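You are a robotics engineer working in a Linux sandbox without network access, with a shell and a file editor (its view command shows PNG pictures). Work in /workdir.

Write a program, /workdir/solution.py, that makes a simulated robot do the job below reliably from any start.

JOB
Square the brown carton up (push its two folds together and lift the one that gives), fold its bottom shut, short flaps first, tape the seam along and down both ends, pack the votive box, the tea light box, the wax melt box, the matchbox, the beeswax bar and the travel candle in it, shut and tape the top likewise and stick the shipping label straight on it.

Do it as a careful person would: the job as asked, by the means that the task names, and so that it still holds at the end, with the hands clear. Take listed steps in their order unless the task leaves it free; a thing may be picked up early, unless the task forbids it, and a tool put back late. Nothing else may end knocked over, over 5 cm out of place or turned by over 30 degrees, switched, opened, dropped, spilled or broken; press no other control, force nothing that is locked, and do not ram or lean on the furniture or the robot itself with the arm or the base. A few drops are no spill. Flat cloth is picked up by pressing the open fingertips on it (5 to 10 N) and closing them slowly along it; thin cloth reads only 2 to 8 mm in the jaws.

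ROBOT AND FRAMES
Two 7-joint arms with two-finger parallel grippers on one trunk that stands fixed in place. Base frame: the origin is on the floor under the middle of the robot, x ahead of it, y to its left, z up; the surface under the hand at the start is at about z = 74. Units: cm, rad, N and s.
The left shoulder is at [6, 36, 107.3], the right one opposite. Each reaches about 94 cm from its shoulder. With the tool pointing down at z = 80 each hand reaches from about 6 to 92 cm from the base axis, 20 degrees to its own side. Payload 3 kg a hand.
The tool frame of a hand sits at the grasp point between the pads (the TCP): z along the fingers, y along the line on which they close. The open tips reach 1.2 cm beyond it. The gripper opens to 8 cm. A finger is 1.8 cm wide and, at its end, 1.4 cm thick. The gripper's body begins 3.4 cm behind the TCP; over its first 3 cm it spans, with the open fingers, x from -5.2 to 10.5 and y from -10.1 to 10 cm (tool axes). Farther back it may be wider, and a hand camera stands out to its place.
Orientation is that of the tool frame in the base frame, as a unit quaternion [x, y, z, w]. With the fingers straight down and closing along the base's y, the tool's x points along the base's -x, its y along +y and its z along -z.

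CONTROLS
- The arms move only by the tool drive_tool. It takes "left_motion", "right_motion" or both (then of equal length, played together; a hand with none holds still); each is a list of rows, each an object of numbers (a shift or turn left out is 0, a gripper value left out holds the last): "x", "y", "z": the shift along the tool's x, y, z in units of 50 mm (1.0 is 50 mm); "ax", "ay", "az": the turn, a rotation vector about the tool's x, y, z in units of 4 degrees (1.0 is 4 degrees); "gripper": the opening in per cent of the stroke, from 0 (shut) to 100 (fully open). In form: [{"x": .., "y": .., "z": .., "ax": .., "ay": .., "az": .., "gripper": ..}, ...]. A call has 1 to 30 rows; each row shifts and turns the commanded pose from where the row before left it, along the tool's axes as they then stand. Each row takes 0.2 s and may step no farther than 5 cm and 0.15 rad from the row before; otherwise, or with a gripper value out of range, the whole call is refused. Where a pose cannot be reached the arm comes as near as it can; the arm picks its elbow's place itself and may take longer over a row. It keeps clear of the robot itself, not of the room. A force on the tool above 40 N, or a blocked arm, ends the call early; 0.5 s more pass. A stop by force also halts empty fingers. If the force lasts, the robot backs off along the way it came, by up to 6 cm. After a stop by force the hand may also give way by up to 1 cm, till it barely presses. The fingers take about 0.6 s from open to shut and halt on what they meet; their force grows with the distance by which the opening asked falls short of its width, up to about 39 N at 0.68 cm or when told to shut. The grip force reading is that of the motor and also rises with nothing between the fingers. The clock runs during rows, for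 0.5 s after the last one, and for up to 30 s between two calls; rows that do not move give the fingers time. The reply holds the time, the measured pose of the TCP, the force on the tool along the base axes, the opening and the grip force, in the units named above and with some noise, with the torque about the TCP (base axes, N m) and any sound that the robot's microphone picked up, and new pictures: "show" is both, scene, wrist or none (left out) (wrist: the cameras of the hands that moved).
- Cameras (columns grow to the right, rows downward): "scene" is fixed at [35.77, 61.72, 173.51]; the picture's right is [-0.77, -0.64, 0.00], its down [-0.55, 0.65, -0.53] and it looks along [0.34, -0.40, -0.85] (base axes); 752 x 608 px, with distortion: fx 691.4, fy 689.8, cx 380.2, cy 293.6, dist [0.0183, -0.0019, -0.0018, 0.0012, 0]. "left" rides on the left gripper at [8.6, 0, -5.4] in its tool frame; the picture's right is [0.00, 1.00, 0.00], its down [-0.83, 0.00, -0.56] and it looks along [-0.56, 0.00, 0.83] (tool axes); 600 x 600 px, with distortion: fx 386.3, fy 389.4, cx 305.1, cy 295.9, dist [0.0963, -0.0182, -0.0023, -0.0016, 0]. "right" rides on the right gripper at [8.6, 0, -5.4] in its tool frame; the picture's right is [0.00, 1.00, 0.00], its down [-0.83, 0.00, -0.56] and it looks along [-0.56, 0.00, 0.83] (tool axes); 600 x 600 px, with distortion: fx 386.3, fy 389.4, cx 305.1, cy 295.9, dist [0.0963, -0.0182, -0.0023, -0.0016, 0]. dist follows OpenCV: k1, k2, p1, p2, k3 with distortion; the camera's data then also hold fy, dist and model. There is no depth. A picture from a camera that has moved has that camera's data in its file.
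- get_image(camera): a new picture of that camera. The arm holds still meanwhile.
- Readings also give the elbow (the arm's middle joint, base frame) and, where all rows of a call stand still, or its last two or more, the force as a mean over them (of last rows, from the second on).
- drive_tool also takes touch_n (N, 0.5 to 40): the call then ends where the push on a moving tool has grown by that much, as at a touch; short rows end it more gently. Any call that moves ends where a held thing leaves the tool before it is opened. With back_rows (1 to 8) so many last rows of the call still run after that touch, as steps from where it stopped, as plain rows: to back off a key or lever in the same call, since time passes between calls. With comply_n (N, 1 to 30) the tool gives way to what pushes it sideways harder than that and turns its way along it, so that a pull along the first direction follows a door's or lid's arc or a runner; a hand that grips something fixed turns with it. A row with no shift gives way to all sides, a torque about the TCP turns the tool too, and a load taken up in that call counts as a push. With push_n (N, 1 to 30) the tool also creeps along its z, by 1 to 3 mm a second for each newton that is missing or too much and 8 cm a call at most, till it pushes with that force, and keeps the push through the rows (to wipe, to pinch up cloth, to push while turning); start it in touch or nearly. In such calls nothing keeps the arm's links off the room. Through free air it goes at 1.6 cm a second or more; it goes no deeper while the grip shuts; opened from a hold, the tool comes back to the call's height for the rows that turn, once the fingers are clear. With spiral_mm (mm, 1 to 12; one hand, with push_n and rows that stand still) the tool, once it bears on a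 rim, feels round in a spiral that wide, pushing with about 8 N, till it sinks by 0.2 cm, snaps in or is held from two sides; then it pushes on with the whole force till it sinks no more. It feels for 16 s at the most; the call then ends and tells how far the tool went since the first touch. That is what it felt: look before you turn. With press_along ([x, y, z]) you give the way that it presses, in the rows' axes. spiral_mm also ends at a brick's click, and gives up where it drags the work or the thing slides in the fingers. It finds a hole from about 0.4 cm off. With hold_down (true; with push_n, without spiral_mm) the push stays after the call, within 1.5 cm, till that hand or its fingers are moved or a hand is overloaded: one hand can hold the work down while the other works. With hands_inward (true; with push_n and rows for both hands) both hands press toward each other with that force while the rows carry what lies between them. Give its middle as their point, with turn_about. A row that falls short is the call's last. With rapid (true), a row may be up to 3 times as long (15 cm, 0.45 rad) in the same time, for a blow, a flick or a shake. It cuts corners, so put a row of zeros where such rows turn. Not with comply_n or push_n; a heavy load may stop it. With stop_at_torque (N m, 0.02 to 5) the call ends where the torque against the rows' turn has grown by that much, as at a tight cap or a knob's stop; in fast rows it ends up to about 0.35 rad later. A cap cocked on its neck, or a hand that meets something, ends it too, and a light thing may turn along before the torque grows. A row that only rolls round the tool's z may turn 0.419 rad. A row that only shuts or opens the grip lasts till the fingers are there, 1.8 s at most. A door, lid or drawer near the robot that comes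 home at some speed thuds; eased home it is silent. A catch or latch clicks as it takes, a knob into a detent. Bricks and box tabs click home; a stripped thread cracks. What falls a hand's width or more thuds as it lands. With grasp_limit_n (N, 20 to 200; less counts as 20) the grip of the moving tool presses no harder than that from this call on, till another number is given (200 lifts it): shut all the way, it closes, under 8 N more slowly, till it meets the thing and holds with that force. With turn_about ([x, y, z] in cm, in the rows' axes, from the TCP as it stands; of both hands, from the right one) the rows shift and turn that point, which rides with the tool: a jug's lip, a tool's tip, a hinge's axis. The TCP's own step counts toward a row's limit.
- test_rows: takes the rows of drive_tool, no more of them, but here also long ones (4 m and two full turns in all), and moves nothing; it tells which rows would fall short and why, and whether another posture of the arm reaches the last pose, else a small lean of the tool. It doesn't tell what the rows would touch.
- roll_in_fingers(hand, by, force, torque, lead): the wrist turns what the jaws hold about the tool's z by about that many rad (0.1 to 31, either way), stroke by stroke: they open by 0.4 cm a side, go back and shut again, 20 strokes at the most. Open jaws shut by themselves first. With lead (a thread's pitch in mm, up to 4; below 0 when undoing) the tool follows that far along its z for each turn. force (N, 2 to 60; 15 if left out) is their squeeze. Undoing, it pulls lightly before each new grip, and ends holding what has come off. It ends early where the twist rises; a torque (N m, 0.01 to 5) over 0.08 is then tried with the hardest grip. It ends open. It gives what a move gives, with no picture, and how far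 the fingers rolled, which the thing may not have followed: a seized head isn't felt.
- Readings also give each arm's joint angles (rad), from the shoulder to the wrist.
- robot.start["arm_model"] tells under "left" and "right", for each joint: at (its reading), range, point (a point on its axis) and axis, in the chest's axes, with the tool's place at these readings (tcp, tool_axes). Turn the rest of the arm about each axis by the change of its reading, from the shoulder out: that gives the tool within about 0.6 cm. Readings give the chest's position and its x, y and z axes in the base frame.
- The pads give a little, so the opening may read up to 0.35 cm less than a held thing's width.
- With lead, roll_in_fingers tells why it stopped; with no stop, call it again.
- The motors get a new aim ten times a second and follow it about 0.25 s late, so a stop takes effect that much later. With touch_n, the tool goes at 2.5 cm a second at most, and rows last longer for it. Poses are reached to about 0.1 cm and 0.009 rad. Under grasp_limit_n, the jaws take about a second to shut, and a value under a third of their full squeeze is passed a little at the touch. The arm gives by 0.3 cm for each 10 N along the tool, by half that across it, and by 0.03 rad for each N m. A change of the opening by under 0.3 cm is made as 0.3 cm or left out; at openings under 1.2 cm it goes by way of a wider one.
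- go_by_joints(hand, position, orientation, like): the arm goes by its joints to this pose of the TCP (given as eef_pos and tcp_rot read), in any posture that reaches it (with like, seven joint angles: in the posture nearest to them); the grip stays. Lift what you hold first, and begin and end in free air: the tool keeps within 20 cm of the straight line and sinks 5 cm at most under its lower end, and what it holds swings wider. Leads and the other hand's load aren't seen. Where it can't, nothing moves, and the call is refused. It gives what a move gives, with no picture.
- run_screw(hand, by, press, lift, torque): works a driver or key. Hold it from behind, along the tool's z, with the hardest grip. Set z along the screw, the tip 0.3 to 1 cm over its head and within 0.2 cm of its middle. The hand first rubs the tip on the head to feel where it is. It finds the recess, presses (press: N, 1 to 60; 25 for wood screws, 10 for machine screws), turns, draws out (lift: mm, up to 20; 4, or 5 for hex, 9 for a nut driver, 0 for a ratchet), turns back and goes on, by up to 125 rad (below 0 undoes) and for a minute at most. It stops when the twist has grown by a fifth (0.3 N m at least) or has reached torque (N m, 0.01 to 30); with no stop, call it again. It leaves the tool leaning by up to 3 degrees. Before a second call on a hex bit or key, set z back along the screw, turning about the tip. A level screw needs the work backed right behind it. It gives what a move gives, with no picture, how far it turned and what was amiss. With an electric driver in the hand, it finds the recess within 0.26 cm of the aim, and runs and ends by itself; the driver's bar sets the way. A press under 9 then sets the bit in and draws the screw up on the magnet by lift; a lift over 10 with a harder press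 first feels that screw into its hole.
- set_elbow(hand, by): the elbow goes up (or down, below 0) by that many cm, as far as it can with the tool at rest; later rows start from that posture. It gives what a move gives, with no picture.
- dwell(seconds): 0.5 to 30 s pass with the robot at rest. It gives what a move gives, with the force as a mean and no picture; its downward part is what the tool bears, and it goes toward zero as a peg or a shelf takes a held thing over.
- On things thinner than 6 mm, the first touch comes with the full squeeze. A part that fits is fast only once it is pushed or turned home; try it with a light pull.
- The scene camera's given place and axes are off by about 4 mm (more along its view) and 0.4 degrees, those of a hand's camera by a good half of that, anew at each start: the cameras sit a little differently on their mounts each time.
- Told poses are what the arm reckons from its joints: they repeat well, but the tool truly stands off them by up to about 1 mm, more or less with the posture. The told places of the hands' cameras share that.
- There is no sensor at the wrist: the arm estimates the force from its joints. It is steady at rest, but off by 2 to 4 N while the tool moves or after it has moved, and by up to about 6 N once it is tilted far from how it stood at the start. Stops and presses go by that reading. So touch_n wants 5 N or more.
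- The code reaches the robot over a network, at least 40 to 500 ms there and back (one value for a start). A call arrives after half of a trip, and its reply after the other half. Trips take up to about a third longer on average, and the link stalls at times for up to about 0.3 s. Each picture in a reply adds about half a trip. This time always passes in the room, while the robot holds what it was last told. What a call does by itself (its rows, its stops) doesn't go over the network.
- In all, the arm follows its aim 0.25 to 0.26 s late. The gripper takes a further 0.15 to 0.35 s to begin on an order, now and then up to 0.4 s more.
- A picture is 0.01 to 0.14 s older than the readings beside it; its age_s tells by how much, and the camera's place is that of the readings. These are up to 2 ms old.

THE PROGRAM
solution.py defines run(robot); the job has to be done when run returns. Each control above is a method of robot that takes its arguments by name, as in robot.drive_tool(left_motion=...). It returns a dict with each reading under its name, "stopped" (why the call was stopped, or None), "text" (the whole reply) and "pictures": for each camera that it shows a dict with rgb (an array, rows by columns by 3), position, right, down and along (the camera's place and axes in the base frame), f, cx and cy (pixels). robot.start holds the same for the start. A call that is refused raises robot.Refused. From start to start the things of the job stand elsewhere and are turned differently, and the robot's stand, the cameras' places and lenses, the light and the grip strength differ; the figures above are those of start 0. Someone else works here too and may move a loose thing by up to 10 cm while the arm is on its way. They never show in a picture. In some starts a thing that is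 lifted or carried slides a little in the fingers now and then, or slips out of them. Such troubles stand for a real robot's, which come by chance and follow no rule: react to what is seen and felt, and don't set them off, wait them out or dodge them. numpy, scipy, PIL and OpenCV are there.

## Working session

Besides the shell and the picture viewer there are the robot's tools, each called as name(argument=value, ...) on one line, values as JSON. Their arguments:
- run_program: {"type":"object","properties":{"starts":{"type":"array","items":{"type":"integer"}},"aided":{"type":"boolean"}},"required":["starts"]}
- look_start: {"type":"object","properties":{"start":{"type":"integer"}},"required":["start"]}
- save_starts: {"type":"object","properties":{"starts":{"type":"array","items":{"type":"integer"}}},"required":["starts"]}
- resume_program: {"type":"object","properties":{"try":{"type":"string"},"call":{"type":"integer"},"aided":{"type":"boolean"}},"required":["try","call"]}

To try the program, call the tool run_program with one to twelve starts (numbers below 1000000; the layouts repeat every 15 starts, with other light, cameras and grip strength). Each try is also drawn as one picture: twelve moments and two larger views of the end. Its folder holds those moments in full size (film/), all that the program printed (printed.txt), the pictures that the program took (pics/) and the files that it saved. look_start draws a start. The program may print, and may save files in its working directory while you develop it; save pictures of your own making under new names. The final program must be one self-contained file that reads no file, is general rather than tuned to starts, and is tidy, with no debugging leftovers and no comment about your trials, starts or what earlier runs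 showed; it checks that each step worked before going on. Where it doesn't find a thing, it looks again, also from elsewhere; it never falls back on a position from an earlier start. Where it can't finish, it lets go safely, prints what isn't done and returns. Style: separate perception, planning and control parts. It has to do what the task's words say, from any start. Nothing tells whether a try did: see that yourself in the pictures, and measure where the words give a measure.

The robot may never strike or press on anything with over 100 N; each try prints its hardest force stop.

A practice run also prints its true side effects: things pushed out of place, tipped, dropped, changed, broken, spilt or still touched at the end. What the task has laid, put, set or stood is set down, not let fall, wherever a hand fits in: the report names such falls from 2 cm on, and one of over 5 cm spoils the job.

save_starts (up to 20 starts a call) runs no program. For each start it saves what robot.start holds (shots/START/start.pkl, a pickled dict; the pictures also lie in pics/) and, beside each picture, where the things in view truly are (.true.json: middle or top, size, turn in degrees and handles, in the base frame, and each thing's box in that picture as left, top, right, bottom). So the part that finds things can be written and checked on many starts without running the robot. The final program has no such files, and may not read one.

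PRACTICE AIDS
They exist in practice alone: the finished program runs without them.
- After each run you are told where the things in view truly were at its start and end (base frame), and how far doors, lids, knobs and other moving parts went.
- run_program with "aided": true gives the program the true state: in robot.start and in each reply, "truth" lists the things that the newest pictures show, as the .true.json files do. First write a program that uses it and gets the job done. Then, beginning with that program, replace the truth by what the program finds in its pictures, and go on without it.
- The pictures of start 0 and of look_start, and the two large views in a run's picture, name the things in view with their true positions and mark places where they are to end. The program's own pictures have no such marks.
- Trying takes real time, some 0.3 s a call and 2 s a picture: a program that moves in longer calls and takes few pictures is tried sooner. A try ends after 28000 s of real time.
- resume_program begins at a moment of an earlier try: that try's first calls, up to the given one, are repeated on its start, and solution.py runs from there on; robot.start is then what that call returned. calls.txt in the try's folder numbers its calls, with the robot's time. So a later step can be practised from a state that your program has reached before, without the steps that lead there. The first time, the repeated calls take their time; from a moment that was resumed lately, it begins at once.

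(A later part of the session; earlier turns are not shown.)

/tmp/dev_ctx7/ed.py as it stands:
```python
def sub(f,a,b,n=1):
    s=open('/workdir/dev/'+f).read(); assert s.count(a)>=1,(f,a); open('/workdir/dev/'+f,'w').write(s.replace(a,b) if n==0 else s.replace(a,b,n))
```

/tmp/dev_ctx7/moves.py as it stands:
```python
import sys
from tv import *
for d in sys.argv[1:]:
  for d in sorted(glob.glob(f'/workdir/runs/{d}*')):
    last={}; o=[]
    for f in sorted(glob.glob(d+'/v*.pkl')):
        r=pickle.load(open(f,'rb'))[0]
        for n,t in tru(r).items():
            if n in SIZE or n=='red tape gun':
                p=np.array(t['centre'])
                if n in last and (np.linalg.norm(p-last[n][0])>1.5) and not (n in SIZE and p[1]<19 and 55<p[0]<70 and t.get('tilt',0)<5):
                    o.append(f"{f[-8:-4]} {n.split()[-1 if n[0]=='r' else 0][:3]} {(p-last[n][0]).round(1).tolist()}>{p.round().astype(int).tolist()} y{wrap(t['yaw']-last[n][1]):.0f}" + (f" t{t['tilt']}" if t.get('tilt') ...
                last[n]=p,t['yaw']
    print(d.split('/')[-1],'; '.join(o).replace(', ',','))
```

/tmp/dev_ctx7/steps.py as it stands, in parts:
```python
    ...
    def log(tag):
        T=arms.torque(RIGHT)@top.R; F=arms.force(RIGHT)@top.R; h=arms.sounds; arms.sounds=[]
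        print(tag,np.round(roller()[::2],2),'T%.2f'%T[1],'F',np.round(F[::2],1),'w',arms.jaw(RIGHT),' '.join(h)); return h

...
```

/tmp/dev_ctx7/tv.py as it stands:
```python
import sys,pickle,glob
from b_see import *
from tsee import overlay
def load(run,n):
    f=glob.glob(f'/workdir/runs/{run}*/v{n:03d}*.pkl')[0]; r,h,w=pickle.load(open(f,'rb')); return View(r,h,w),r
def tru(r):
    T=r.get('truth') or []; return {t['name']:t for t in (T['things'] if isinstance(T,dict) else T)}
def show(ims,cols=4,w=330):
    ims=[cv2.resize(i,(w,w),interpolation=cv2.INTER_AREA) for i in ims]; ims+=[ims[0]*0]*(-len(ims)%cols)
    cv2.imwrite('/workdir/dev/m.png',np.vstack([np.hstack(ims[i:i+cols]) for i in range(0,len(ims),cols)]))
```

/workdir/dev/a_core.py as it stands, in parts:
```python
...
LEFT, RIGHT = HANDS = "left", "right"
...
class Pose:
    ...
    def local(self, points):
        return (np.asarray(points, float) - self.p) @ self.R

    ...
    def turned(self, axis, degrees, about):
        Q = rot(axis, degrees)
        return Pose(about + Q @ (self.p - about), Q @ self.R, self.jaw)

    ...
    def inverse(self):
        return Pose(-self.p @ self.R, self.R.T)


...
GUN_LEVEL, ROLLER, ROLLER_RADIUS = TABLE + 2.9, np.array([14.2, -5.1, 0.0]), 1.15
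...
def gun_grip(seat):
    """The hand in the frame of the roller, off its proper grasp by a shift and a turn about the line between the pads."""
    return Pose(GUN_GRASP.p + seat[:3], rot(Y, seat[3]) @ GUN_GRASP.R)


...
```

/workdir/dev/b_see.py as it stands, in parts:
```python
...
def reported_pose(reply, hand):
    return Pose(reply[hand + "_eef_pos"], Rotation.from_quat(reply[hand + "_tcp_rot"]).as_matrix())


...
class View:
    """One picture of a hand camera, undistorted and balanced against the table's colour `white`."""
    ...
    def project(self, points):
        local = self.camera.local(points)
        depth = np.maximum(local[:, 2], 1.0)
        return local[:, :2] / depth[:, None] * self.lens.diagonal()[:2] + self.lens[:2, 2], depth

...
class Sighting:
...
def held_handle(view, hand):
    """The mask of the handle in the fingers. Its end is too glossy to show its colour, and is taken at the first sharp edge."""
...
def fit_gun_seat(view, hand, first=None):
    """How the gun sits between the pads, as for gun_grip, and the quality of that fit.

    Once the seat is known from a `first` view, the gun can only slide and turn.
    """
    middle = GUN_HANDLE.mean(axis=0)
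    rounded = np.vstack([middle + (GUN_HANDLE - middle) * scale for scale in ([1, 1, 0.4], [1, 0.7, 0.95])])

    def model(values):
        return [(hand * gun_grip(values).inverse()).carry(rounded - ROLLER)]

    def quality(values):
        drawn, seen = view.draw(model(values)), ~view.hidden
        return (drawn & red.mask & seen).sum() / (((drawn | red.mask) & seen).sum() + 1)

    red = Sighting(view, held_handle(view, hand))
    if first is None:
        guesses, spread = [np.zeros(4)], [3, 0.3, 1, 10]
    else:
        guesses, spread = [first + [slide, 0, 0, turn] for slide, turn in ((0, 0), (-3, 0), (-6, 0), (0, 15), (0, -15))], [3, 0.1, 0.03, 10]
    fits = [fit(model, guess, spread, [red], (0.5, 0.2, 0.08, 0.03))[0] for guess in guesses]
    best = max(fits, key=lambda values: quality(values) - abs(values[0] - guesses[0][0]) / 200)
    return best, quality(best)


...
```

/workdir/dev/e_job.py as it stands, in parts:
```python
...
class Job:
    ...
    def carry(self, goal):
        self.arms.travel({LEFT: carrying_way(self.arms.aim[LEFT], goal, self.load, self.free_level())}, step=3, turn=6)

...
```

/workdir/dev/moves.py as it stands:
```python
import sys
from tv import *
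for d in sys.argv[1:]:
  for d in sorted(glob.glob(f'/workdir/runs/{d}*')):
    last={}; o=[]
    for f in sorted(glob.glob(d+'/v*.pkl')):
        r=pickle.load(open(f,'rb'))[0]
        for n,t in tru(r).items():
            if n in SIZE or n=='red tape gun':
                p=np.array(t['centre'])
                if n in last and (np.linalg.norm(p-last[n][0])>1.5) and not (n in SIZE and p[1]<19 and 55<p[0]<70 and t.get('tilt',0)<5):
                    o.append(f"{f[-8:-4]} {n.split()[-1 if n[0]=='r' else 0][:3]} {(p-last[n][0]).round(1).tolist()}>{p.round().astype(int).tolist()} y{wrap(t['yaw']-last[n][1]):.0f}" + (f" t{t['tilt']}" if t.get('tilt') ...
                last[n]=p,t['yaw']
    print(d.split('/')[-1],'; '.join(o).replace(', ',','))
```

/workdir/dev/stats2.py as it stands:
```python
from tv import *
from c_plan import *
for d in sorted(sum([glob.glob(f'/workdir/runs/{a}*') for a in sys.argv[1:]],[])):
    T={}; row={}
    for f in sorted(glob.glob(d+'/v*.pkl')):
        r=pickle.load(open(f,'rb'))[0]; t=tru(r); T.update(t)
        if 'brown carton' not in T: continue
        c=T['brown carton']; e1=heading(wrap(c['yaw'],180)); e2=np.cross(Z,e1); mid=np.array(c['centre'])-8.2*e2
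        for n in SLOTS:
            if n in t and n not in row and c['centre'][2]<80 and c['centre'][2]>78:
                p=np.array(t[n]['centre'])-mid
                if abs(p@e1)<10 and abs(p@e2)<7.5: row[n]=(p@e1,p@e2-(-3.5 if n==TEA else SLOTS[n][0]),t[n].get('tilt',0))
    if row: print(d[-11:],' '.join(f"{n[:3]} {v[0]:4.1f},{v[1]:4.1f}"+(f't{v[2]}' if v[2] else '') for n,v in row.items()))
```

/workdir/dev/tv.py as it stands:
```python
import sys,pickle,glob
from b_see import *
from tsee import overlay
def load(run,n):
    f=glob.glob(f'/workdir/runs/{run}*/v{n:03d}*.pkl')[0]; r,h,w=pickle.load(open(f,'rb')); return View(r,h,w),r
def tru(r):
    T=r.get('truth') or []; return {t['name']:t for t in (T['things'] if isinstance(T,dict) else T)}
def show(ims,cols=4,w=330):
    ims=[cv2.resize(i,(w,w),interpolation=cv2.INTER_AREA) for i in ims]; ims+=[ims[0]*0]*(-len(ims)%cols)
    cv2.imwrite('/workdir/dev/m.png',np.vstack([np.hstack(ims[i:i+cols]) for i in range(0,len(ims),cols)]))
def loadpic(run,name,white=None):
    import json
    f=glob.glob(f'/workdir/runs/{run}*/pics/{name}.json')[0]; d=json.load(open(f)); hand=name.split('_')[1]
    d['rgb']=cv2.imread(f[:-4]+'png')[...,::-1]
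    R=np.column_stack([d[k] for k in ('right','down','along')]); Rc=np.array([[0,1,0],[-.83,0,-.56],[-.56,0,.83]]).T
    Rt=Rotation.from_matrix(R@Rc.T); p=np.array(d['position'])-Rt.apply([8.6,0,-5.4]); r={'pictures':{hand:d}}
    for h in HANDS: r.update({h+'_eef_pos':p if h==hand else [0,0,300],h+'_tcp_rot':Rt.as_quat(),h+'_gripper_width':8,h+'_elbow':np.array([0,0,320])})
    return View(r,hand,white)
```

run_program(starts=[29,28,15,16,17], aided=true)

```text
start 29: the program ran to its end; ended at 1918 s after 914 calls; force stops 0; side effects: none; picture: runs/089_start29/film.png
truly, at the start (base frame, cm): brown carton middle [70.4, 6.1, 74.2], turned -95.0 degrees; votive box middle [92.9, 16.5, 76.1], turned -93.0 degrees; brown carton inside top [65.9, 6.5, 82.3], turned -95.0 degrees; tea light box middle [68.1, 43.5, 75.7], turned 138.0 degrees; wax melt box middle [92.8, 27.8, 75.4], turned -163.0 degrees; matchbox middle [72.8, 24.3, 74.9], turned 97.0 degrees; beeswax bar middle [58.6, 44.9, 75.1], turned 101.0 degrees; travel candle middle [79.0, 42.9, 75.8], turned -14.0 degrees; shipping label middle [69.6, -45.0, 81.5], turned -87.0 degrees; brown carton back bottom flap middle [59.8, -9.0, 75.1], turned to 0.0 degrees (shut 90.0, open 0.0); brown carton right bottom flap middle [60.0, -12.0, 74.5], turned to -0.0 degrees (shut 90.0, open 0.0); brown carton back wall middle [68.9, -9.8, 75.1], turned to 178.0 degrees (shut 90.0, open 0.0); brown carton right wall middle [68.7, -12.8, 74.5], turned to 2.0 degrees (shut 90.0, open 0.0); brown carton front bottom flap middle [61.3, 7.0, 74.2], turned to 0.0 degrees (shut 90.0, open 0.0); brown carton left bottom flap middle [61.9, 9.9, 74.8], turned to 0.0 degrees (shut 90.0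, open 0.0); brown carton back top flap middle [78.0, -10.6, 75.1], turned to 0.0 degrees (shut 90.0, open 0.0)
truly, at the end (base frame, cm): brown carton middle [62.4, 9.5, 79.2], turned 17.0 degrees; matchbox middle [66.1, -2.3, 82.3], turned 107.0 degrees; beeswax bar middle [64.0, 4.4, 82.4], turned 108.0 degrees; travel candle middle [66.3, -2.8, 79.6], turned -24.0 degrees; shipping label middle [69.6, -45.0, 81.5], turned -87.0 degrees; brown carton front top flap middle [63.3, 6.7, 87.2], turned to 45.6 degrees (shut 90.0, open 0.0); brown carton back top flap middle [66.8, -3.2, 87.2], turned to 45.1 degrees (shut 90.0, open 0.0); brown carton left top flap middle [58.2, -0.3, 84.1], turned to 87.9 degrees (shut 90.0, open 0.0); brown carton right top flap middle [71.8, 3.8, 84.1], turned to 87.9 degrees (shut 90.0, open 0.0); brown carton left wall middle [54.3, -1.6, 79.2], turned to 88.7 degrees (shut 90.0, open 0.0); brown carton back wall middle [67.6, -6.0, 79.2], turned to 91.3 degrees (shut 90.0, open 0.0); red tape gun middle [73.7, -28.9, 76.9], turned 4.0 degrees; brown carton right wall middle [75.7, 5.1, 79.2], turned to 88.7 degrees (shut 90.0, open 0.0); label feeder middle [72.2, -44.9, 77.7], turned -87.0 degrees; brown carton back bottom flap middle [66.4, -2.1, 74.2], turned to 90.0 degrees (shut 90.0, open 0.0)
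truly, parts that move: brown carton back bottom flap turns from 90 (shut) to 0 (open) degrees: 0 at the start, -2.6 to 90.3 on the way, 90 at the end; brown carton right bottom flap turns from 90 (shut) to 0 (open) degrees: -0 at the start, -0 to 117.3 on the way, 89.8 at the end; brown carton back wall turns from 90 (shut) to 0 (open) degrees: 178 at the start, 45 to 178 on the way, 91.3 at the end; brown carton right wall turns from 90 (shut) to 0 (open) degrees: 2 at the start, 2 to 135 on the way, 88.7 at the end; brown carton front bottom flap turns from 90 (shut) to 0 (open) degrees: 0 at the start, -1.5 to 90.3 on the way, 90 at the end; brown carton left bottom flap turns from 90 (shut) to 0 (open) degrees: 0 at the start, 0 to 116.4 on the way, 89.7 at the end; brown carton back top flap turns from 90 (shut) to 0 (open) degrees: 0 at the start, -90.6 to 90.3 on the way, 45.1 at the end; brown carton left wall turns from 90 (shut) to 0 (open) degrees: 2 at the start, 2 to 109.3 on the way, 88.7 at the end
Trying again: no tape was laid along the seam
Trying again: the tape does not hold the flaps
Trying again: stopped in row 4 (left hand): the held thing left the tool; the commanded pose is now the measured one
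Trying again: no tape was laid along the seam
Trying again: right hand out of reach, approached as far as the arm can: row 7 (row 7: the arm is stretched; short by 1.8 cm and 0.0 rad)
Trying again: stopped in row 10 (right hand): the held thing left the tool; the commanded pose is now the measured one
Could not put it back: the gun has slipped out of the fingers
Trying again: right hand out of reach, approached as far as the arm can: row 7 (row 7: the arm is stretched; short by 1.9 cm and 0.0 rad)
Trying again: right hand out of reach, approached as far as the arm can: row 7 (row 7: the arm is stretched; short by 1.7 cm and 0.0 rad)
Trying again: stopped in row 12 (right hand): the held thing left the tool; the commanded pose is now the measured one
Could not put it back: the gun has slipped out of the fingers
Trying again: right hand out of reach, approached as far as the arm can: row 6 (row 6: the arm is stretched; short by 2.2 cm and 0.0 rad)
Trying again: right hand out of reach, approached as far as the arm can: row 6 (row 6: the arm is stretched; short by 2.1 cm and 0.0 rad)
Trying again: right hand out of reach, approached as far as the arm can: row 6 (row 6: the arm is stretched; short by 2.2 cm and 0.0 rad)
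Trying again: right hand out of reach, approached as far as the arm can: row 6 (row 6: the arm is stretched; short by 2.2 cm and 0.0 rad)
Stopped: right hand out of reach, approached as far as the arm can: row 6 (row 6: the arm is stretched; short by 2.2 cm and 0.0 rad). Not done: shut and tape the top; stick the label on; get the label straight; put the tape gun back.

start 28: the program ran to its end; ended at 969 s after 526 calls; force stops 0; side effects: none; picture: runs/089_start28/film.png
truly, at the start (base frame, cm): brown carton middle [64.2, 15.3, 74.2], turned -82.0 degrees; votive box middle [58.6, 44.3, 76.1], turned -99.0 degrees; brown carton inside top [59.8, 14.7, 82.3], turned -82.0 degrees; tea light box middle [72.5, 55.8, 75.7], turned 121.0 degrees; wax melt box middle [82.8, 26.6, 75.4], turned -94.0 degrees; matchbox middle [91.5, 50.8, 74.9], turned 168.0 degrees; beeswax bar middle [69.1, 42.1, 75.1], turned 102.0 degrees; travel candle middle [78.7, 40.8, 75.8], turned 153.0 degrees; shipping label middle [69.4, -37.1, 81.5], turned -117.0 degrees; brown carton back bottom flap middle [57.2, -1.7, 75.1], turned to 0.0 degrees (shut 90.0, open 0.0); brown carton back wall middle [66.3, -0.5, 75.1], turned to 178.0 degrees (shut 90.0, open 0.0); brown carton back top flap middle [75.3, 0.7, 75.1], turned to 0.0 degrees (shut 90.0, open 0.0); brown carton front bottom flap middle [55.1, 14.1, 74.2], turned to 0.0 degrees (shut 90.0, open 0.0); brown carton left bottom flap middle [55.1, 17.2, 74.8], turned to 0.0 degrees (shut 90.0, open 0.0); red tape gun middle [78.5, -17.7, 76.9], turned 6.0 degrees; brown carton left wall middle [63.8, 18.3, 74.8], turned to 2.0 degrees (shut 90.0, open 0.0)
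truly, at the end (base frame, cm): brown carton middle [62.1, 15.0, 79.2], turned 0.0 degrees; shipping label middle [62.8, 3.0, 84.5], turned -88.0 degrees; label feeder middle [71.8, -38.3, 77.7], turned -118.0 degrees
truly, parts that move: brown carton back bottom flap turns from 90 (shut) to 0 (open) degrees: 0 at the start, -3.1 to 90.3 on the way, 90 at the end; brown carton back wall turns from 90 (shut) to 0 (open) degrees: 178 at the start, 45 to 178 on the way, 92.3 at the end; brown carton back top flap turns from 90 (shut) to 0 (open) degrees: 0 at the start, -90 to 90.3 on the way, 90.1 at the end; brown carton front bottom flap turns from 90 (shut) to 0 (open) degrees: 0 at the start, -1.5 to 90.3 on the way, 90 at the end; brown carton left bottom flap turns from 90 (shut) to 0 (open) degrees: 0 at the start, 0 to 124.2 on the way, 89.7 at the end; brown carton left wall turns from 90 (shut) to 0 (open) degrees: 2 at the start, 2 to 108.1 on the way, 87.7 at the end; brown carton left top flap turns from 90 (shut) to 0 (open) degrees: 0 at the start, 0 to 119 on the way, 90 at the end; brown carton front top flap turns from 90 (shut) to 0 (open) degrees: 0 at the start, -91.4 to 90.3 on the way, 90.3 at the end
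The carton is packed, taped and labelled.

start 15: the program ran to its end; ended at 643 s after 324 calls; force stops 0; side effects: none; picture: runs/089_start15/film.png
truly, at the start (base frame, cm): brown carton middle [65.7, 14.7, 74.2], turned -67.0 degrees; votive box middle [60.0, 33.2, 76.1], turned 134.0 degrees; brown carton inside top [61.6, 12.9, 82.3], turned -67.0 degrees; tea light box middle [83.7, 56.4, 75.7], turned -113.0 degrees; wax melt box middle [70.6, 45.7, 75.4], turned 22.0 degrees; matchbox middle [72.3, 35.0, 74.9], turned -101.0 degrees; beeswax bar middle [84.7, 29.0, 75.1], turned 24.0 degrees; travel candle middle [54.7, 49.6, 75.8], turned 47.0 degrees; shipping label middle [84.8, -36.6, 81.5], turned -86.0 degrees; brown carton left bottom flap middle [56.5, 14.0, 74.8], turned to 0.0 degrees (shut 90.0, open 0.0); brown carton left wall middle [64.5, 17.4, 74.8], turned to 2.0 degrees (shut 90.0, open 0.0); brown carton left top flap middle [72.6, 20.9, 74.8], turned to 0.0 degrees (shut 90.0, open 0.0); brown carton front bottom flap middle [57.3, 11.1, 74.2], turned to 0.0 degrees (shut 90.0, open 0.0); brown carton back bottom flap middle [63.5, -3.6, 75.1], turned to 0.0 degrees (shut 90.0, open 0.0); brown carton right bottom flap middle [65.1, -6.2, 74.5], turned to -0.0 degrees (shut 90.0, open 0.0); brown carton front top flap middle [74.1, 18.2, 74.2], turned to 0.0 degrees (shut 90.0, open 0.0)
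truly, at the end (base frame, cm): brown carton middle [70.2, 12.6, 87.1], turned 175.0 degrees; votive box middle [60.0, 33.2, 76.1], turned 134.0 degrees; wax melt box middle [70.6, 45.7, 75.4], turned 22.0 degrees; matchbox middle [72.3, 35.0, 74.9], turned -101.0 degrees; shipping label middle [84.8, -36.6, 81.5], turned -86.0 degrees; brown carton front bottom flap middle [69.9, 9.4, 94.7], turned to 53.1 degrees (shut 90.0, open 0.0); brown carton back bottom flap middle [68.4, -0.4, 94.7], turned to 52.9 degrees (shut 90.0, open 0.0); brown carton left bottom flap middle [76.2, 4.0, 91.9], turned to 88.8 degrees (shut 90.0, open 0.0); brown carton right bottom flap middle [62.0, 5.0, 91.9], turned to 88.8 degrees (shut 90.0, open 0.0); brown carton left wall middle [80.3, 3.5, 87.1], turned to 87.6 degrees (shut 90.0, open 0.0); brown carton right wall middle [58.0, 5.5, 87.1], turned to 87.6 degrees (shut 90.0, open 0.0); brown carton back wall middle [68.1, -3.6, 87.1], turned to 92.4 degrees (shut 90.0, open 0.0); brown carton front top flap middle [70.2, 12.6, 78.0], turned to 1.2 degrees (shut 90.0, open 0.0); brown carton left top flap middle [80.3, 3.5, 78.4], turned to -0.0 degrees (shut 90.0, open 0.0); brown carton right top flap middle [58.0, 5.5, 78.4], turned to 0.0 degrees (shut 90.0, open 0.0); red tape gun middle [80.0, -19.5, 76.9], turned -3.0 degrees
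truly, parts that move: brown carton left bottom flap turns from 90 (shut) to 0 (open) degrees: 0 at the start, 0 to 114.8 on the way, 88.8 at the end; brown carton left wall turns from 90 (shut) to 0 (open) degrees: 2 at the start, 2 to 110 on the way, 87.6 at the end; brown carton left top flap turns from 90 (shut) to 0 (open) degrees: 0 at the start, 0 to 0 on the way, -0 at the end; brown carton front bottom flap turns from 90 (shut) to 0 (open) degrees: 0 at the start, -1.5 to 90.3 on the way, 53.1 at the end; brown carton back bottom flap turns from 90 (shut) to 0 (open) degrees: 0 at the start, -2.7 to 90.3 on the way, 52.9 at the end; brown carton right bottom flap turns from 90 (shut) to 0 (open) degrees: -0 at the start, -0 to 114.8 on the way, 88.8 at the end; brown carton front top flap turns from 90 (shut) to 0 (open) degrees: 0 at the start, -0.1 to 1.4 on the way, 1.2 at the end; brown carton back wall turns from 90 (shut) to 0 (open) degrees: 178 at the start, 45 to 178 on the way, 92.4 at the end
Trying again: no tape was laid along the seam
Trying again: no tape was laid along the seam
Stopped: no tape was laid along the seam. Not done: shut and tape the bottom; put the tape gun aside; turn the carton over; pack the goods; shut and tape the top; stick the label on; get the label straight; put the tape gun back.

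start 16: the program ran to its end; ended at 1050 s after 561 calls; force stops 0; side effects: none; picture: runs/089_start16/film.png
truly, at the start (base frame, cm): brown carton middle [73.0, 18.0, 74.2], turned -90.0 degrees; votive box middle [73.2, 57.1, 76.1], turned 25.0 degrees; brown carton inside top [68.5, 18.0, 82.3], turned -90.0 degrees; tea light box middle [73.5, 46.4, 75.7], turned -29.0 degrees; wax melt box middle [85.4, 47.4, 75.4], turned -173.0 degrees; matchbox middle [67.3, 34.0, 74.9], turned -155.0 degrees; beeswax bar middle [86.1, 36.8, 75.1], turned -153.0 degrees; travel candle middle [65.2, 56.2, 75.8], turned 12.0 degrees; shipping label middle [77.5, -34.0, 81.5], turned -90.0 degrees; brown carton back bottom flap middle [63.9, 2.0, 75.1], turned to 0.0 degrees (shut 90.0, open 0.0); brown carton back wall middle [73.0, 2.0, 75.1], turned to 178.0 degrees (shut 90.0, open 0.0); brown carton front bottom flap middle [63.9, 18.0, 74.2], turned to 0.0 degrees (shut 90.0, open 0.0); red tape gun middle [73.9, -19.1, 76.9], turned 10.0 degrees; brown carton left bottom flap middle [64.3, 21.0, 74.8], turned to 0.0 degrees (shut 90.0, open 0.0); brown carton back top flap middle [82.1, 2.0, 75.1], turned to 0.0 degrees (shut 90.0, open 0.0); brown carton left wall middle [73.0, 21.0, 74.8], turned to 2.0 degrees (shut 90.0, open 0.0)
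truly, at the end (base frame, cm): brown carton middle [62.3, 15.1, 79.2], turned -3.0 degrees; shipping label middle [61.6, 3.4, 84.5], turned -92.0 degrees
truly, parts that move: brown carton back bottom flap turns from 90 (shut) to 0 (open) degrees: 0 at the start, -2.6 to 90.3 on the way, 90 at the end; brown carton back wall turns from 90 (shut) to 0 (open) degrees: 178 at the start, 45 to 178 on the way, 91.2 at the end; brown carton front bottom flap turns from 90 (shut) to 0 (open) degrees: 0 at the start, -1.5 to 90.3 on the way, 90 at the end; brown carton left bottom flap turns from 90 (shut) to 0 (open) degrees: 0 at the start, 0 to 117.2 on the way, 89.7 at the end; brown carton back top flap turns from 90 (shut) to 0 (open) degrees: 0 at the start, -85.6 to 90.3 on the way, 90.1 at the end; brown carton left wall turns from 90 (shut) to 0 (open) degrees: 2 at the start, 2 to 108.9 on the way, 88.8 at the end; brown carton right bottom flap turns from 90 (shut) to 0 (open) degrees: -0 at the start, -0 to 115.8 on the way, 89.8 at the end; brown carton right wall turns from 90 (shut) to 0 (open) degrees: 2 at the start, 2 to 135 on the way, 88.8 at the end
Trying again: stopped in row 29 (right hand): the held thing left the tool; the commanded pose is now the measured one
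Could not put it back: the gun has slipped out of the fingers
The carton is packed, taped and labelled.

start 17: the program ran to its end; ended at 561 s after 320 calls; force stops 0; side effects: none; picture: runs/089_start17/film.png
truly, at the start (base frame, cm): brown carton middle [68.4, 16.9, 74.2], turned -76.0 degrees; votive box middle [72.4, 55.6, 76.1], turned 105.0 degrees; brown carton inside top [64.1, 15.8, 82.3], turned -76.0 degrees; tea light box middle [83.7, 33.5, 75.7], turned 95.0 degrees; wax melt box middle [77.0, 46.0, 75.4], turned -102.0 degrees; matchbox middle [86.3, 49.3, 74.9], turned -145.0 degrees; beeswax bar middle [73.1, 35.5, 75.1], turned -20.0 degrees; travel candle middle [59.3, 40.7, 75.8], turned -84.0 degrees; shipping label middle [76.7, -35.9, 81.5], turned -87.0 degrees; bell arm middle [24.0, 71.0, 77.5], turned 0.0 degrees; vane wheel middle [35.0, 86.0, 80.6], turned 0.0 degrees; brown carton back bottom flap middle [63.4, -0.8, 75.1], turned to 0.0 degrees (shut 90.0, open 0.0); brown carton front bottom flap middle [59.5, 14.7, 74.2], turned to 0.0 degrees (shut 90.0, open 0.0); brown carton back wall middle [72.2, 1.4, 75.1], turned to 178.0 degrees (shut 90.0, open 0.0); brown carton left bottom flap middle [59.2, 17.7, 74.8], turned to 0.0 degrees (shut 90.0, open 0.0); brown carton left wall middle [67.7, 19.8, 74.8], turned to 2.0 degrees (shut 90.0, open 0.0)
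truly, at the end (base frame, cm): brown carton middle [64.8, 16.0, 87.1], turned 175.0 degrees; votive box middle [72.4, 55.6, 76.1], turned 105.0 degrees; brown carton inside top [64.1, 7.8, 91.6], turned 175.0 degrees; tea light box middle [83.7, 33.5, 75.7], turned 95.0 degrees; wax melt box middle [77.0, 46.0, 75.4], turned -102.0 degrees; matchbox middle [86.3, 49.3, 74.9], turned -145.0 degrees; beeswax bar middle [73.1, 35.6, 75.1], turned -22.0 degrees; travel candle middle [59.3, 40.7, 75.8], turned -84.0 degrees; shipping label middle [76.7, -35.9, 81.5], turned -87.0 degrees; brown carton right bottom flap middle [56.7, 8.3, 91.8], turned to 90.0 degrees (shut 90.0, open 0.0); brown carton back bottom flap middle [63.2, 3.8, 92.2], turned to 90.2 degrees (shut 90.0, open 0.0); brown carton front bottom flap middle [64.5, 11.9, 92.2], turned to 90.3 degrees (shut 90.0, open 0.0); brown carton right wall middle [52.7, 8.7, 87.1], turned to 87.6 degrees (shut 90.0, open 0.0); brown carton back wall middle [62.8, -0.3, 87.1], turned to 92.4 degrees (shut 90.0, open 0.0); brown carton left bottom flap middle [70.9, 7.4, 91.8], turned to 90.0 degrees (shut 90.0, open 0.0); brown carton right top flap middle [52.7, 8.8, 78.4], turned to 0.0 degrees (shut 90.0, open 0.0)
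truly, parts that move: brown carton back bottom flap turns from 90 (shut) to 0 (open) degrees: 0 at the start, -2.5 to 90.3 on the way, 90.2 at the end; brown carton front bottom flap turns from 90 (shut) to 0 (open) degrees: 0 at the start, -1.5 to 90.3 on the way, 90.3 at the end; brown carton back wall turns from 90 (shut) to 0 (open) degrees: 178 at the start, 45 to 178 on the way, 92.4 at the end; brown carton left bottom flap turns from 90 (shut) to 0 (open) degrees: 0 at the start, 0 to 122.8 on the way, 90 at the end; brown carton left wall turns from 90 (shut) to 0 (open) degrees: 2 at the start, 2 to 109.8 on the way, 87.6 at the end; brown carton right bottom flap turns from 90 (shut) to 0 (open) degrees: -0 at the start, -0 to 120 on the way, 90 at the end; brown carton left top flap turns from 90 (shut) to 0 (open) degrees: 0 at the start, 0 to 0 on the way, -0 at the end; brown carton front top flap turns from 90 (shut) to 0 (open) degrees: 0 at the start, 0 to 0 on the way, 0 at the end
Trying again: the tape does not hold the flaps
Trying again: no tape was laid along the seam
Stopped: the tape does not hold the flaps. Not done: shut and tape the bottom; put the tape gun aside; turn the carton over; pack the goods; shut and tape the top; stick the label on; get the label straight; put the tape gun back.
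```

```bash
cd /workdir/dev; ./lg 089; ./rp stats2.py 089; ./rp moves.py 089 | sed -E 's/[0-9]+[lr] gun [^;]*;? ?//g'
```

```text
== 089_start15
 [0] find: end 67.5;  [12] lay:  [12] square: C40 69,-5,22 s44; sunk0.34; slid-0.1,-0.1; C65 70,-7,21 s81;  [65] stand: C69 70,-7,22 s81; C87 63,8,-0 s80;  [87] shut: C91 63,8,-1 s80; ~|touch;w2.4rw2.3r slide-2.2,-3q0.9; |top;  FAILED@160 no tape was laid along the seam shut_and_tape:2158 lay:1510;  L[64.8,13.2,93.9]F[-5,-2,22]w8.0 R[50.3,7.5,113.2]F[3,0,-1]w2.2; slide-0.6,5q1.0; slide-2.0,2q1.0; ~|touch;w2.4r slide-2.1,-2q0.9; |top;  FAILED@235 no tape was laid along the seam shut_and_tape:2158 lay:1510;  L[67.4,11.7,93.9]F[-4,1,22]w8.0 R[53.0,6.1,112.9]F[3,0,0]w2.2; slide0.2,4q1.0; slide-0.4,-3q0.9; ~|touch;w2.4r slide-2.2,-4q0.9; |top;  FAILED@310 no tape was laid along the seam persist:1886 shut_and_tape:2158 lay:1510;  L[69.8,10.1,93.9]F[-4,-1,22]w8.0 R[55.6,3.9,113.0]F[3,0,-1]w2.2; slide-0.6,1q0.9; 

== 089_start16
 [0] find: end 67.0;  [13] lay:  [13] square: drag [-12.   0.]; C51 60,-5,-1 s43; sunk0.28; sunk0.81; slid-0.2,0.0; C76 61,-7,-0 s80;  [76] stand: C80 60,-7,-0 s80; C96 63,8,1 s80;  [96] shut: C100 63,8,1 s80; ~TAPED  [194] put:  [196] turn:  [222] pack: !284 set_down<pack_good<pack: stopped in row 11 (left hand): the arm was blocked (forearm on something outside); in [0.5,3.5,2.2] y-1 t4; in [-0.0,3.2,5.7] y0 t4;  [369] shut: ~!423 approach<bring_gun: stopped in row 29 (right hand): the held thing left the tool;  FAILED@423 stopped in row 29 (right hand): the held thing left the tool; the comm bring_gun:2153 approach:1495 move:1194;  L[59.6,7.1,86.0]F[-4,2,24]w7.9 R[72.9,-10.7,92.2]F[0,-1,0]w0.0;  FAILED@423 the gun has slipped out of the fingers put_gun_back:2145;  L[59.6,7.1,86.0]F[-4,2,24]w7.9 R[72.9,-10.7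,92.2]F[0,-1,0]w0.0; stray 72,-8,-131 m-2.3; stray 72,-18,-97 m1.0; TAPED ~ [517] stick:  [552] get: ~label off [-0.3  0.1  0. ] -0.3;  [558] put: 

== 089_start17
 [0] find: end 67.5;  [13] lay:  [13] square: drag [-8.  3.]; C50 66,-3,13 s43; sunk0.22; sunk0.70; slid0.1,-0.1; C76 67,-4,13 s80;  [76] stand: C80 67,-4,14 s80; C97 63,8,0 s79;  [97] shut: C101 63,8,-0 s79; ~|touch;w2.5rw2.3r slide-1.5,-4q0.8; |top; |near; |cut; slide-0.4,-7q1.0;  FAILED@197 the tape does not hold the flaps ;  L[50.5,22.4,113.9]F[0,0,-2]w8.0 R[50.4,-6.7,113.9]F[-1,0,1]w8.0; |touch;w2.5rw2.3r slide-2.2,-3q0.9; |top;  FAILED@239 no tape was laid along the seam shut_and_tape:2158 lay:1510;  L[64.3,13.8,93.8]F[-6,1,21]w8.0 R[50.0,7.5,112.8]F[2,-3,0]w2.2; slide-0.4,3q1.0; ~|touch;w2.5rw2.3r slide-1.2,-2q0.9; |top; |near; |cut; slide-0.3,-6q1.0;  FAILED@320 the tape does not hold the flaps persist:1886;  L[50.5,22.3,113.9]F[1,2,-1]w8.0 R[50.6,-6.8,113.9]F[0,0,1]w8.0; 

== 089_start28
 [0] find: end 67.5;  [13] lay:  [33] square: C61 67,-3,6 s42; sunk0.31; slid-0.1,-0.0; C85 67,-6,6 s81;  [85] stand: C89 67,-6,6 s81; C106 63,8,0 s80;  [106] shut: C110 63,8,1 s80; ~TAPED  [203] put:  [205] turn:  [229] pack: tra e0.2,-0.5,0; in [-0.0,-3.8,5.2] y37 t0; in [0.5,-3.4,8.0] y1 t0;  [378] shut: ~C@424 q1.00 61.6,6.7,-0,93,82,87,90,94 e-0.5,0.0,-0 th88 ; TAPED slide-0.3,-3q1.0; ~ [481] stick: C@485 q0.79 61.9,6.6,2,91,83,79,82,83 e-0.5,-0.2,2 th88 ;  [517] get: ~label off [ 0.7 -0.   0. ] -0.2;  [523] put: 

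== 089_start29
 [0] find: end 57.0;  [12] lay:  [49] square: drag [-6.  1.]; C87 64,-6,-5 s44; sunk0.27; sunk0.73; slid-0.0,-0.1; C112 63,-8,-5 s81;  [112] stand: C116 63,-8,-5 s81; ~C135 63,8,-0 s80;  [135] shut: C139 63,8,-0 s80; |touch;w2.7rw2.3r slide-2.1,-3q0.9; |top;  FAILED@207 no tape was laid along the seam shut_and_tape:2158 lay:1510;  L[64.3,12.9,93.8]F[-3,1,22]w8.0 R[49.6,7.4,113.2]F[4,-2,-3]w2.2; slide-0.2,3q1.0; slide0.1,-9q0.9; |touch;w2.6r slide-2.1,-2q0.9; |top; |near; |cut; slide-2.1,-2q0.9; slide-0.1,-12q0.9;  FAILED@305 the tape does not hold the flaps ;  L[52.5,19.8,113.9]F[-1,1,1]w8.0 R[52.5,-9.3,113.9]F[-1,-1,0]w8.0; |touch;w2.7r slide-1.1,-2q0.9; |top; |near; |cut; slide-2.0,-2q0.9; slide0.2,-6q1.0;  [368] put:  [370] turn:  [395] pack: !423 grasp_good: stopped in row 4 (left hand): the held thing left the tool;  FAILED@423 stopped in row 4 (left hand): the held thing left the tool; the comman pack_good:1989 pick:1915 grasp_good:1684 shift:1197 move:1194;  L[65.4,44.8,80.4]F[1,0,1]w0.4 R[44.0,-35.9,110.0]F[0,0,0]w7.9; confirm 0.71; mat e-0.3,0.5,-0;  [573] shut: ~|touch;w2.7rw2.3r slide-2.2,-5q0.9; |top;  FAILED@652 no tape was laid along the seam shut_and_tape:2158 lay:1510;  L[62.2,13.5,85.9]F[-5,3,23]w7.9 R[48.2,6.9,105.0]F[4,1,-4]w2.2; slide0.1,6q1.0; slide-0.8,-6q0.9; ~!704 approach<bring_gun: right hand out of reach, approached as far as the arm can: row 7 (row 7: the arm is stretched; short by 1.8 cm and 0.0 rad);  FAILED@704 right hand out of reach, approached as far as the arm can: row 7 (row  bring_gun:2153 approach:1496 travel:1206;  L[59.4,8.0,85.6]F[-4,9,24]w8.0 R[83.0,-8.9,92.6]F[1,0,-5]w2.2; slide0.0,-12q0.9; !724 approach<bring_gun: stopped in row 10 (right hand): the held thing left the tool;  FAILED@724 stopped in row 10 (right hand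): the held

089_start16 tea  0.2, 2.7 vot  0.2,-0.1 tra  0.2, 0.3 wax  0.3,-0.0 mat  0.2, 0.1t1 bee  0.2, 0.3
089_start28 tea  0.3, 2.8 vot  0.2, 0.2 tra  0.2, 0.6t1 wax  0.3, 0.2t1 mat  0.2, 0.4 bee  0.3, 0.2
089_start29 tea  0.1, 2.3t1 vot  0.0,-0.4 tra -0.0,-0.3 wax  0.0,-0.5 mat  0.2,-0.5 bee  0.1,-0.5
089_start15 
089_start16 
089_start17 
089_start28 024l mat [-30.3,4.7,6.7]>[61,56,82] y-69 t1; 033l mat [0.0,0.0,-6.7]>[61,56,75] y0; 
089_start29 021l wax [-20.0,23.5,6.7]>[73,51,82] y-101; 030l wax [0.1,0.1,-6.7]>[73,51,75] y0; 040l vot [-34.7,16.7,6.7]>[58,33,83] y-118; 049l vot [0.0,0.1,-6.7]>[58,33,76] y0; 529l mat [-4.0,23.3,20.4]>[69,48,95] y19; 538l mat [0.0,0.0,-20.4]>[69,48,75] y0; 
```

```bash
cd /workdir/dev; cat > t.py <<'E'
from ed import sub
sub('b_see.py','''    Once the seat is known from a `first` view, the gun can only slide and turn.
''','''    Once the seat is known from a `first` view, the gun can only slide and turn, and twist the jaws a little.
''')
sub('b_see.py','''        return [(hand * gun_grip(values).inverse()).carry(rounded - ROLLER)]''','''        return [(hand.turned(hand.R[:, 2], values[4], hand.p) * gun_grip(values).inverse()).carry(rounded - ROLLER)]''')
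sub('b_see.py','''        guesses, spread = [np.zeros(4)], [3, 0.3, 1, 10]
    else:
        guesses, spread = [first + [slide, 0, 0, turn] for slide, turn in ((0, 0), (-3, 0), (-6, 0), (0, 15), (0, -15))], [3, 0.1, 0.03, 10]
''','''        guesses, spread = [np.zeros(5)], [3, 0.3, 1, 10, 0.01]
    else:
        guesses = [np.r_[first + [slide, 0, 0, turn], 0] for slide, turn in ((0, 0), (-3, 0), (-6, 0), (0, 15), (0, -15))]
        spread = [3, 0.1, 0.03, 10, 5]
''')
sub('b_see.py','''    return best, quality(best)''','''    return best[:4], quality(best)''')
E
./rp t.py; cat > t3.py <<'E'
from tv import *
from c_plan import *
for d in sorted(sum([glob.glob(f'/workdir/runs/{a}*') for a in sys.argv[1:]],[])):
    first=None; o=[]
    for f in sorted(glob.glob(d+'/v*r.pkl')):
        r,h,w=pickle.load(open(f,'rb'))
        if not (2<r['right_gripper_width']<2.6 and r['right_finger_force']>5): continue
        v=View(r,h,w); P=reported_pose(r,RIGHT); t=tru(r).get('red tape gun')
        if P.p[2]<79: first=fit_gun_seat(v,P)[0]; c0=P.local(t['centre']) if t else None; o.append('|'); continue
        if first is None: continue
        s,q=fit_gun_seat(v,P,first); s=s-first
        tr=f"({(P.local(t['centre'])-c0)[0]:.1f})" if t and c0 is not None else ''
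        o.append(f"{s[0]:.1f}{tr},{s[3]:.0f}q{q:.1f}"+('w' if r['right_gripper_width']>2.24 else ''))
    print(d[-11:],' '.join(o))
E
./rp t3.py 089 088
```

```text
088_start29 | 0.0,-1q1.0 -0.4,0q1.0 -1.9,3q1.0 -1.9,4q1.0
089_start15 | -0.2(-0.0),-1q0.9 -0.9(-0.7),2q1.0w -0.9(-0.9),2q1.0 -2.0(-0.9),2q1.0 | -0.2(0.0),-0q0.9 -0.2(-0.1),0q0.9w -0.2(-0.3),0q1.0 -0.4(-0.2),-3q0.9 | 0.1(-0.1),-0q0.9 -0.4(-0.0),0q0.9w -1.3(-0.2),-4q1.0 -2.0(-0.3),1q1.0
089_start16 | -0.1(-0.2),1q0.9 -0.1(-0.1),0q0.9 -0.0(-0.1),0q1.0 -0.3(-0.1),-1q0.9 | | 0.0(-0.2),1q1.0 -0.1(-0.1),0q0.9 -0.2(-0.1),-1q1.0 -0.1(-0.0),0q0.9
089_start17 | -0.0(0.1),0q1.0 -0.2(-0.1),2q0.9w -0.3(-0.4),1q1.0w -0.4(-0.3),-7q1.0 | -0.1(0.1),0q1.0 -0.1(-0.2),2q0.9w 0.3(-0.4),13q1.0 -0.4(-0.5),2q1.0 | -0.0(0.1),0q1.0 -0.3(-0.2),2q0.9w -0.2(-0.3),1q1.0w -0.3(-0.2),-6q1.0
089_start28 | -0.1(-0.1),-1q1.0 -0.1(-0.1),-1q0.9 -0.3(-0.1),-2q1.0 -0.2(-0.1),-1q1.0 | -0.0(-0.1),-1q1.0 -0.1(-0.0),-1q1.0 -0.2(-0.1),-3q1.0 -0.3(-0.0),-3q1.0
089_start29 | -0.0(0.0),-1q0.9 -2.0(-0.4),0q0.9w 0.5(-0.6),12q0.9 -0.0(-0.3),-9q0.9 | 0.1(0.1),-0q0.9 -0.6(-0.4),0q0.9w -0.9(-1.1),-0q1.0w -0.1(-0.6),-13q0.9 | -0.0(0.0),0q0.9 -1.9(-0.3),1q1.0w -0.7(-0.6),-1q1.0w -0.1(-0.4),-6q0.9 | 0.0(0.1),-1q0.9 -2.0(-0.4),-1q0.9w -0.6(-0.5),-0q1.0 0.0(-0.4),-7q0.9 | 0.0(0.0),-2q0.9 0.0(0.3),-12q0.9 | | -0.1(0.1),-1q0.9 0.4(0.2),-5q0.9 | -0.0(0.0),-1q0.9 -0.1(0.4),-14q0.9 | | -0.2(0.1),-2q0.9 0.4(0.2),-5q0.9 | -0.2(0.0),-1q0.9 -0.1(0.3),-13q0.9 | -0.0(0.0),-1q1.0 -0.1(0.5),-13q0.9 | -0.4(0.0),-4q0.9 -0.1(0.3),-13q0.9 | -0.3(0.1),-2q0.9 0.0(0.3),-9q0.9
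```

```bash
cd /workdir/dev; cat > t.py <<'E'
from tv import *
from c_plan import *
ims=[]
for d,ks in (('089_start29',(0,1,2,3)),('089_start15',(0,2,4,14))):
    fs=[]
    for f in sorted(glob.glob('/workdir/runs/'+d+'/v*r.pkl')):
        r,h,w=pickle.load(open(f,'rb'))
        if 2<r['right_gripper_width']<2.6 and r['right_finger_force']>5: fs.append((r,h,w))
    for k in ks:
        r,h,w=fs[k]; v=View(r,h,w); m=held_handle(v,reported_pose(r,RIGHT)); im=np.ascontiguousarray(r['pictures'][h]['rgb'][...,::-1])
        im=cv2.undistort(im,v.lens,np.array(r['pictures'][h]['dist'],float))
        cv2.drawContours(im,cv2.findContours(m.astype(np.uint8),cv2.RETR_EXTERNAL,cv2.CHAIN_APPROX_SIMPLE)[0],-1,(0,255,0),1); ims.append(im)
show(ims,4,360)
E
./rp t.py
```

```text
(no output)
```

View /workdir/dev/m.png

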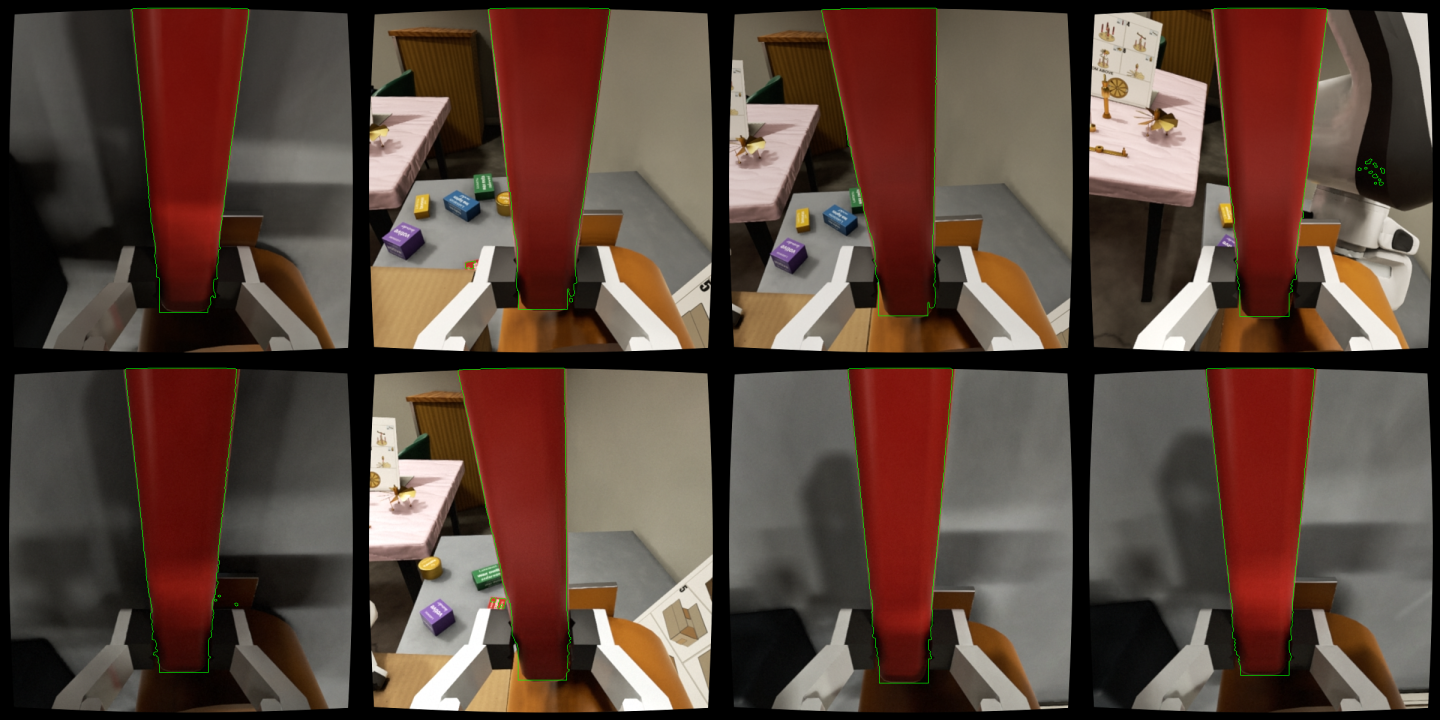

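```bash
cd /workdir/dev; cat > t.py <<'E'
from tv import *
from c_plan import *
rows=[]; ims=[]
for d in sorted(glob.glob('/workdir/runs/0[678]*')):
    c0=None
    for f in sorted(glob.glob(d+'/v*r.pkl')):
        r,h,w=pickle.load(open(f,'rb'))
        if not (2<r['right_gripper_width']<2.6 and r['right_finger_force']>5): continue
        P=reported_pose(r,RIGHT); t=tru(r).get('red tape gun')
        if not t: continue
        c=P.local(t['centre'])
        if P.p[2]<79: c0=c
        if c0 is None: continue
        view=View(r,h,w)
        (left, top), (right, _) = view.project(P.carry(np.array([[0, -1, 0], [0, 1, 0]])))[0].astype(int)
        margin = (right - left) // 4
        colours = np.log(view.rgb[top:-20, left + margin:right - margin].mean(axis=1) + 0.02)
        steps = np.abs(colours[4:] - colours[:-4]).max(axis=1)
        rows.append(((c-c0)[0],steps.max(),top+2+steps.argmax(),f))
        if (c-c0)[0]<-1.05: print(f[14:],(c-c0).round(1),'%.2f'%steps.max(),top+2+steps.argmax()); ims.append(np.ascontiguousarray(r['pictures'][h]['rgb'][...,::-1]))
a=np.array([x[:3] for x in rows if x[0]>=-1.05]); print(len(a),np.percentile(a[:,1],[0,2,10,50]).round(2),np.percentile(a[:,2],[0,2,50,98,100]))
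show(ims[:8],4,300)
E
./rp t.py
```

```text
089_start29/v289r.pkl [-1.1 -0.2  0. ] 1.18 533
237 [0.65 0.75 0.93 1.39] [495.   501.72 518.   577.   577.  ]
```

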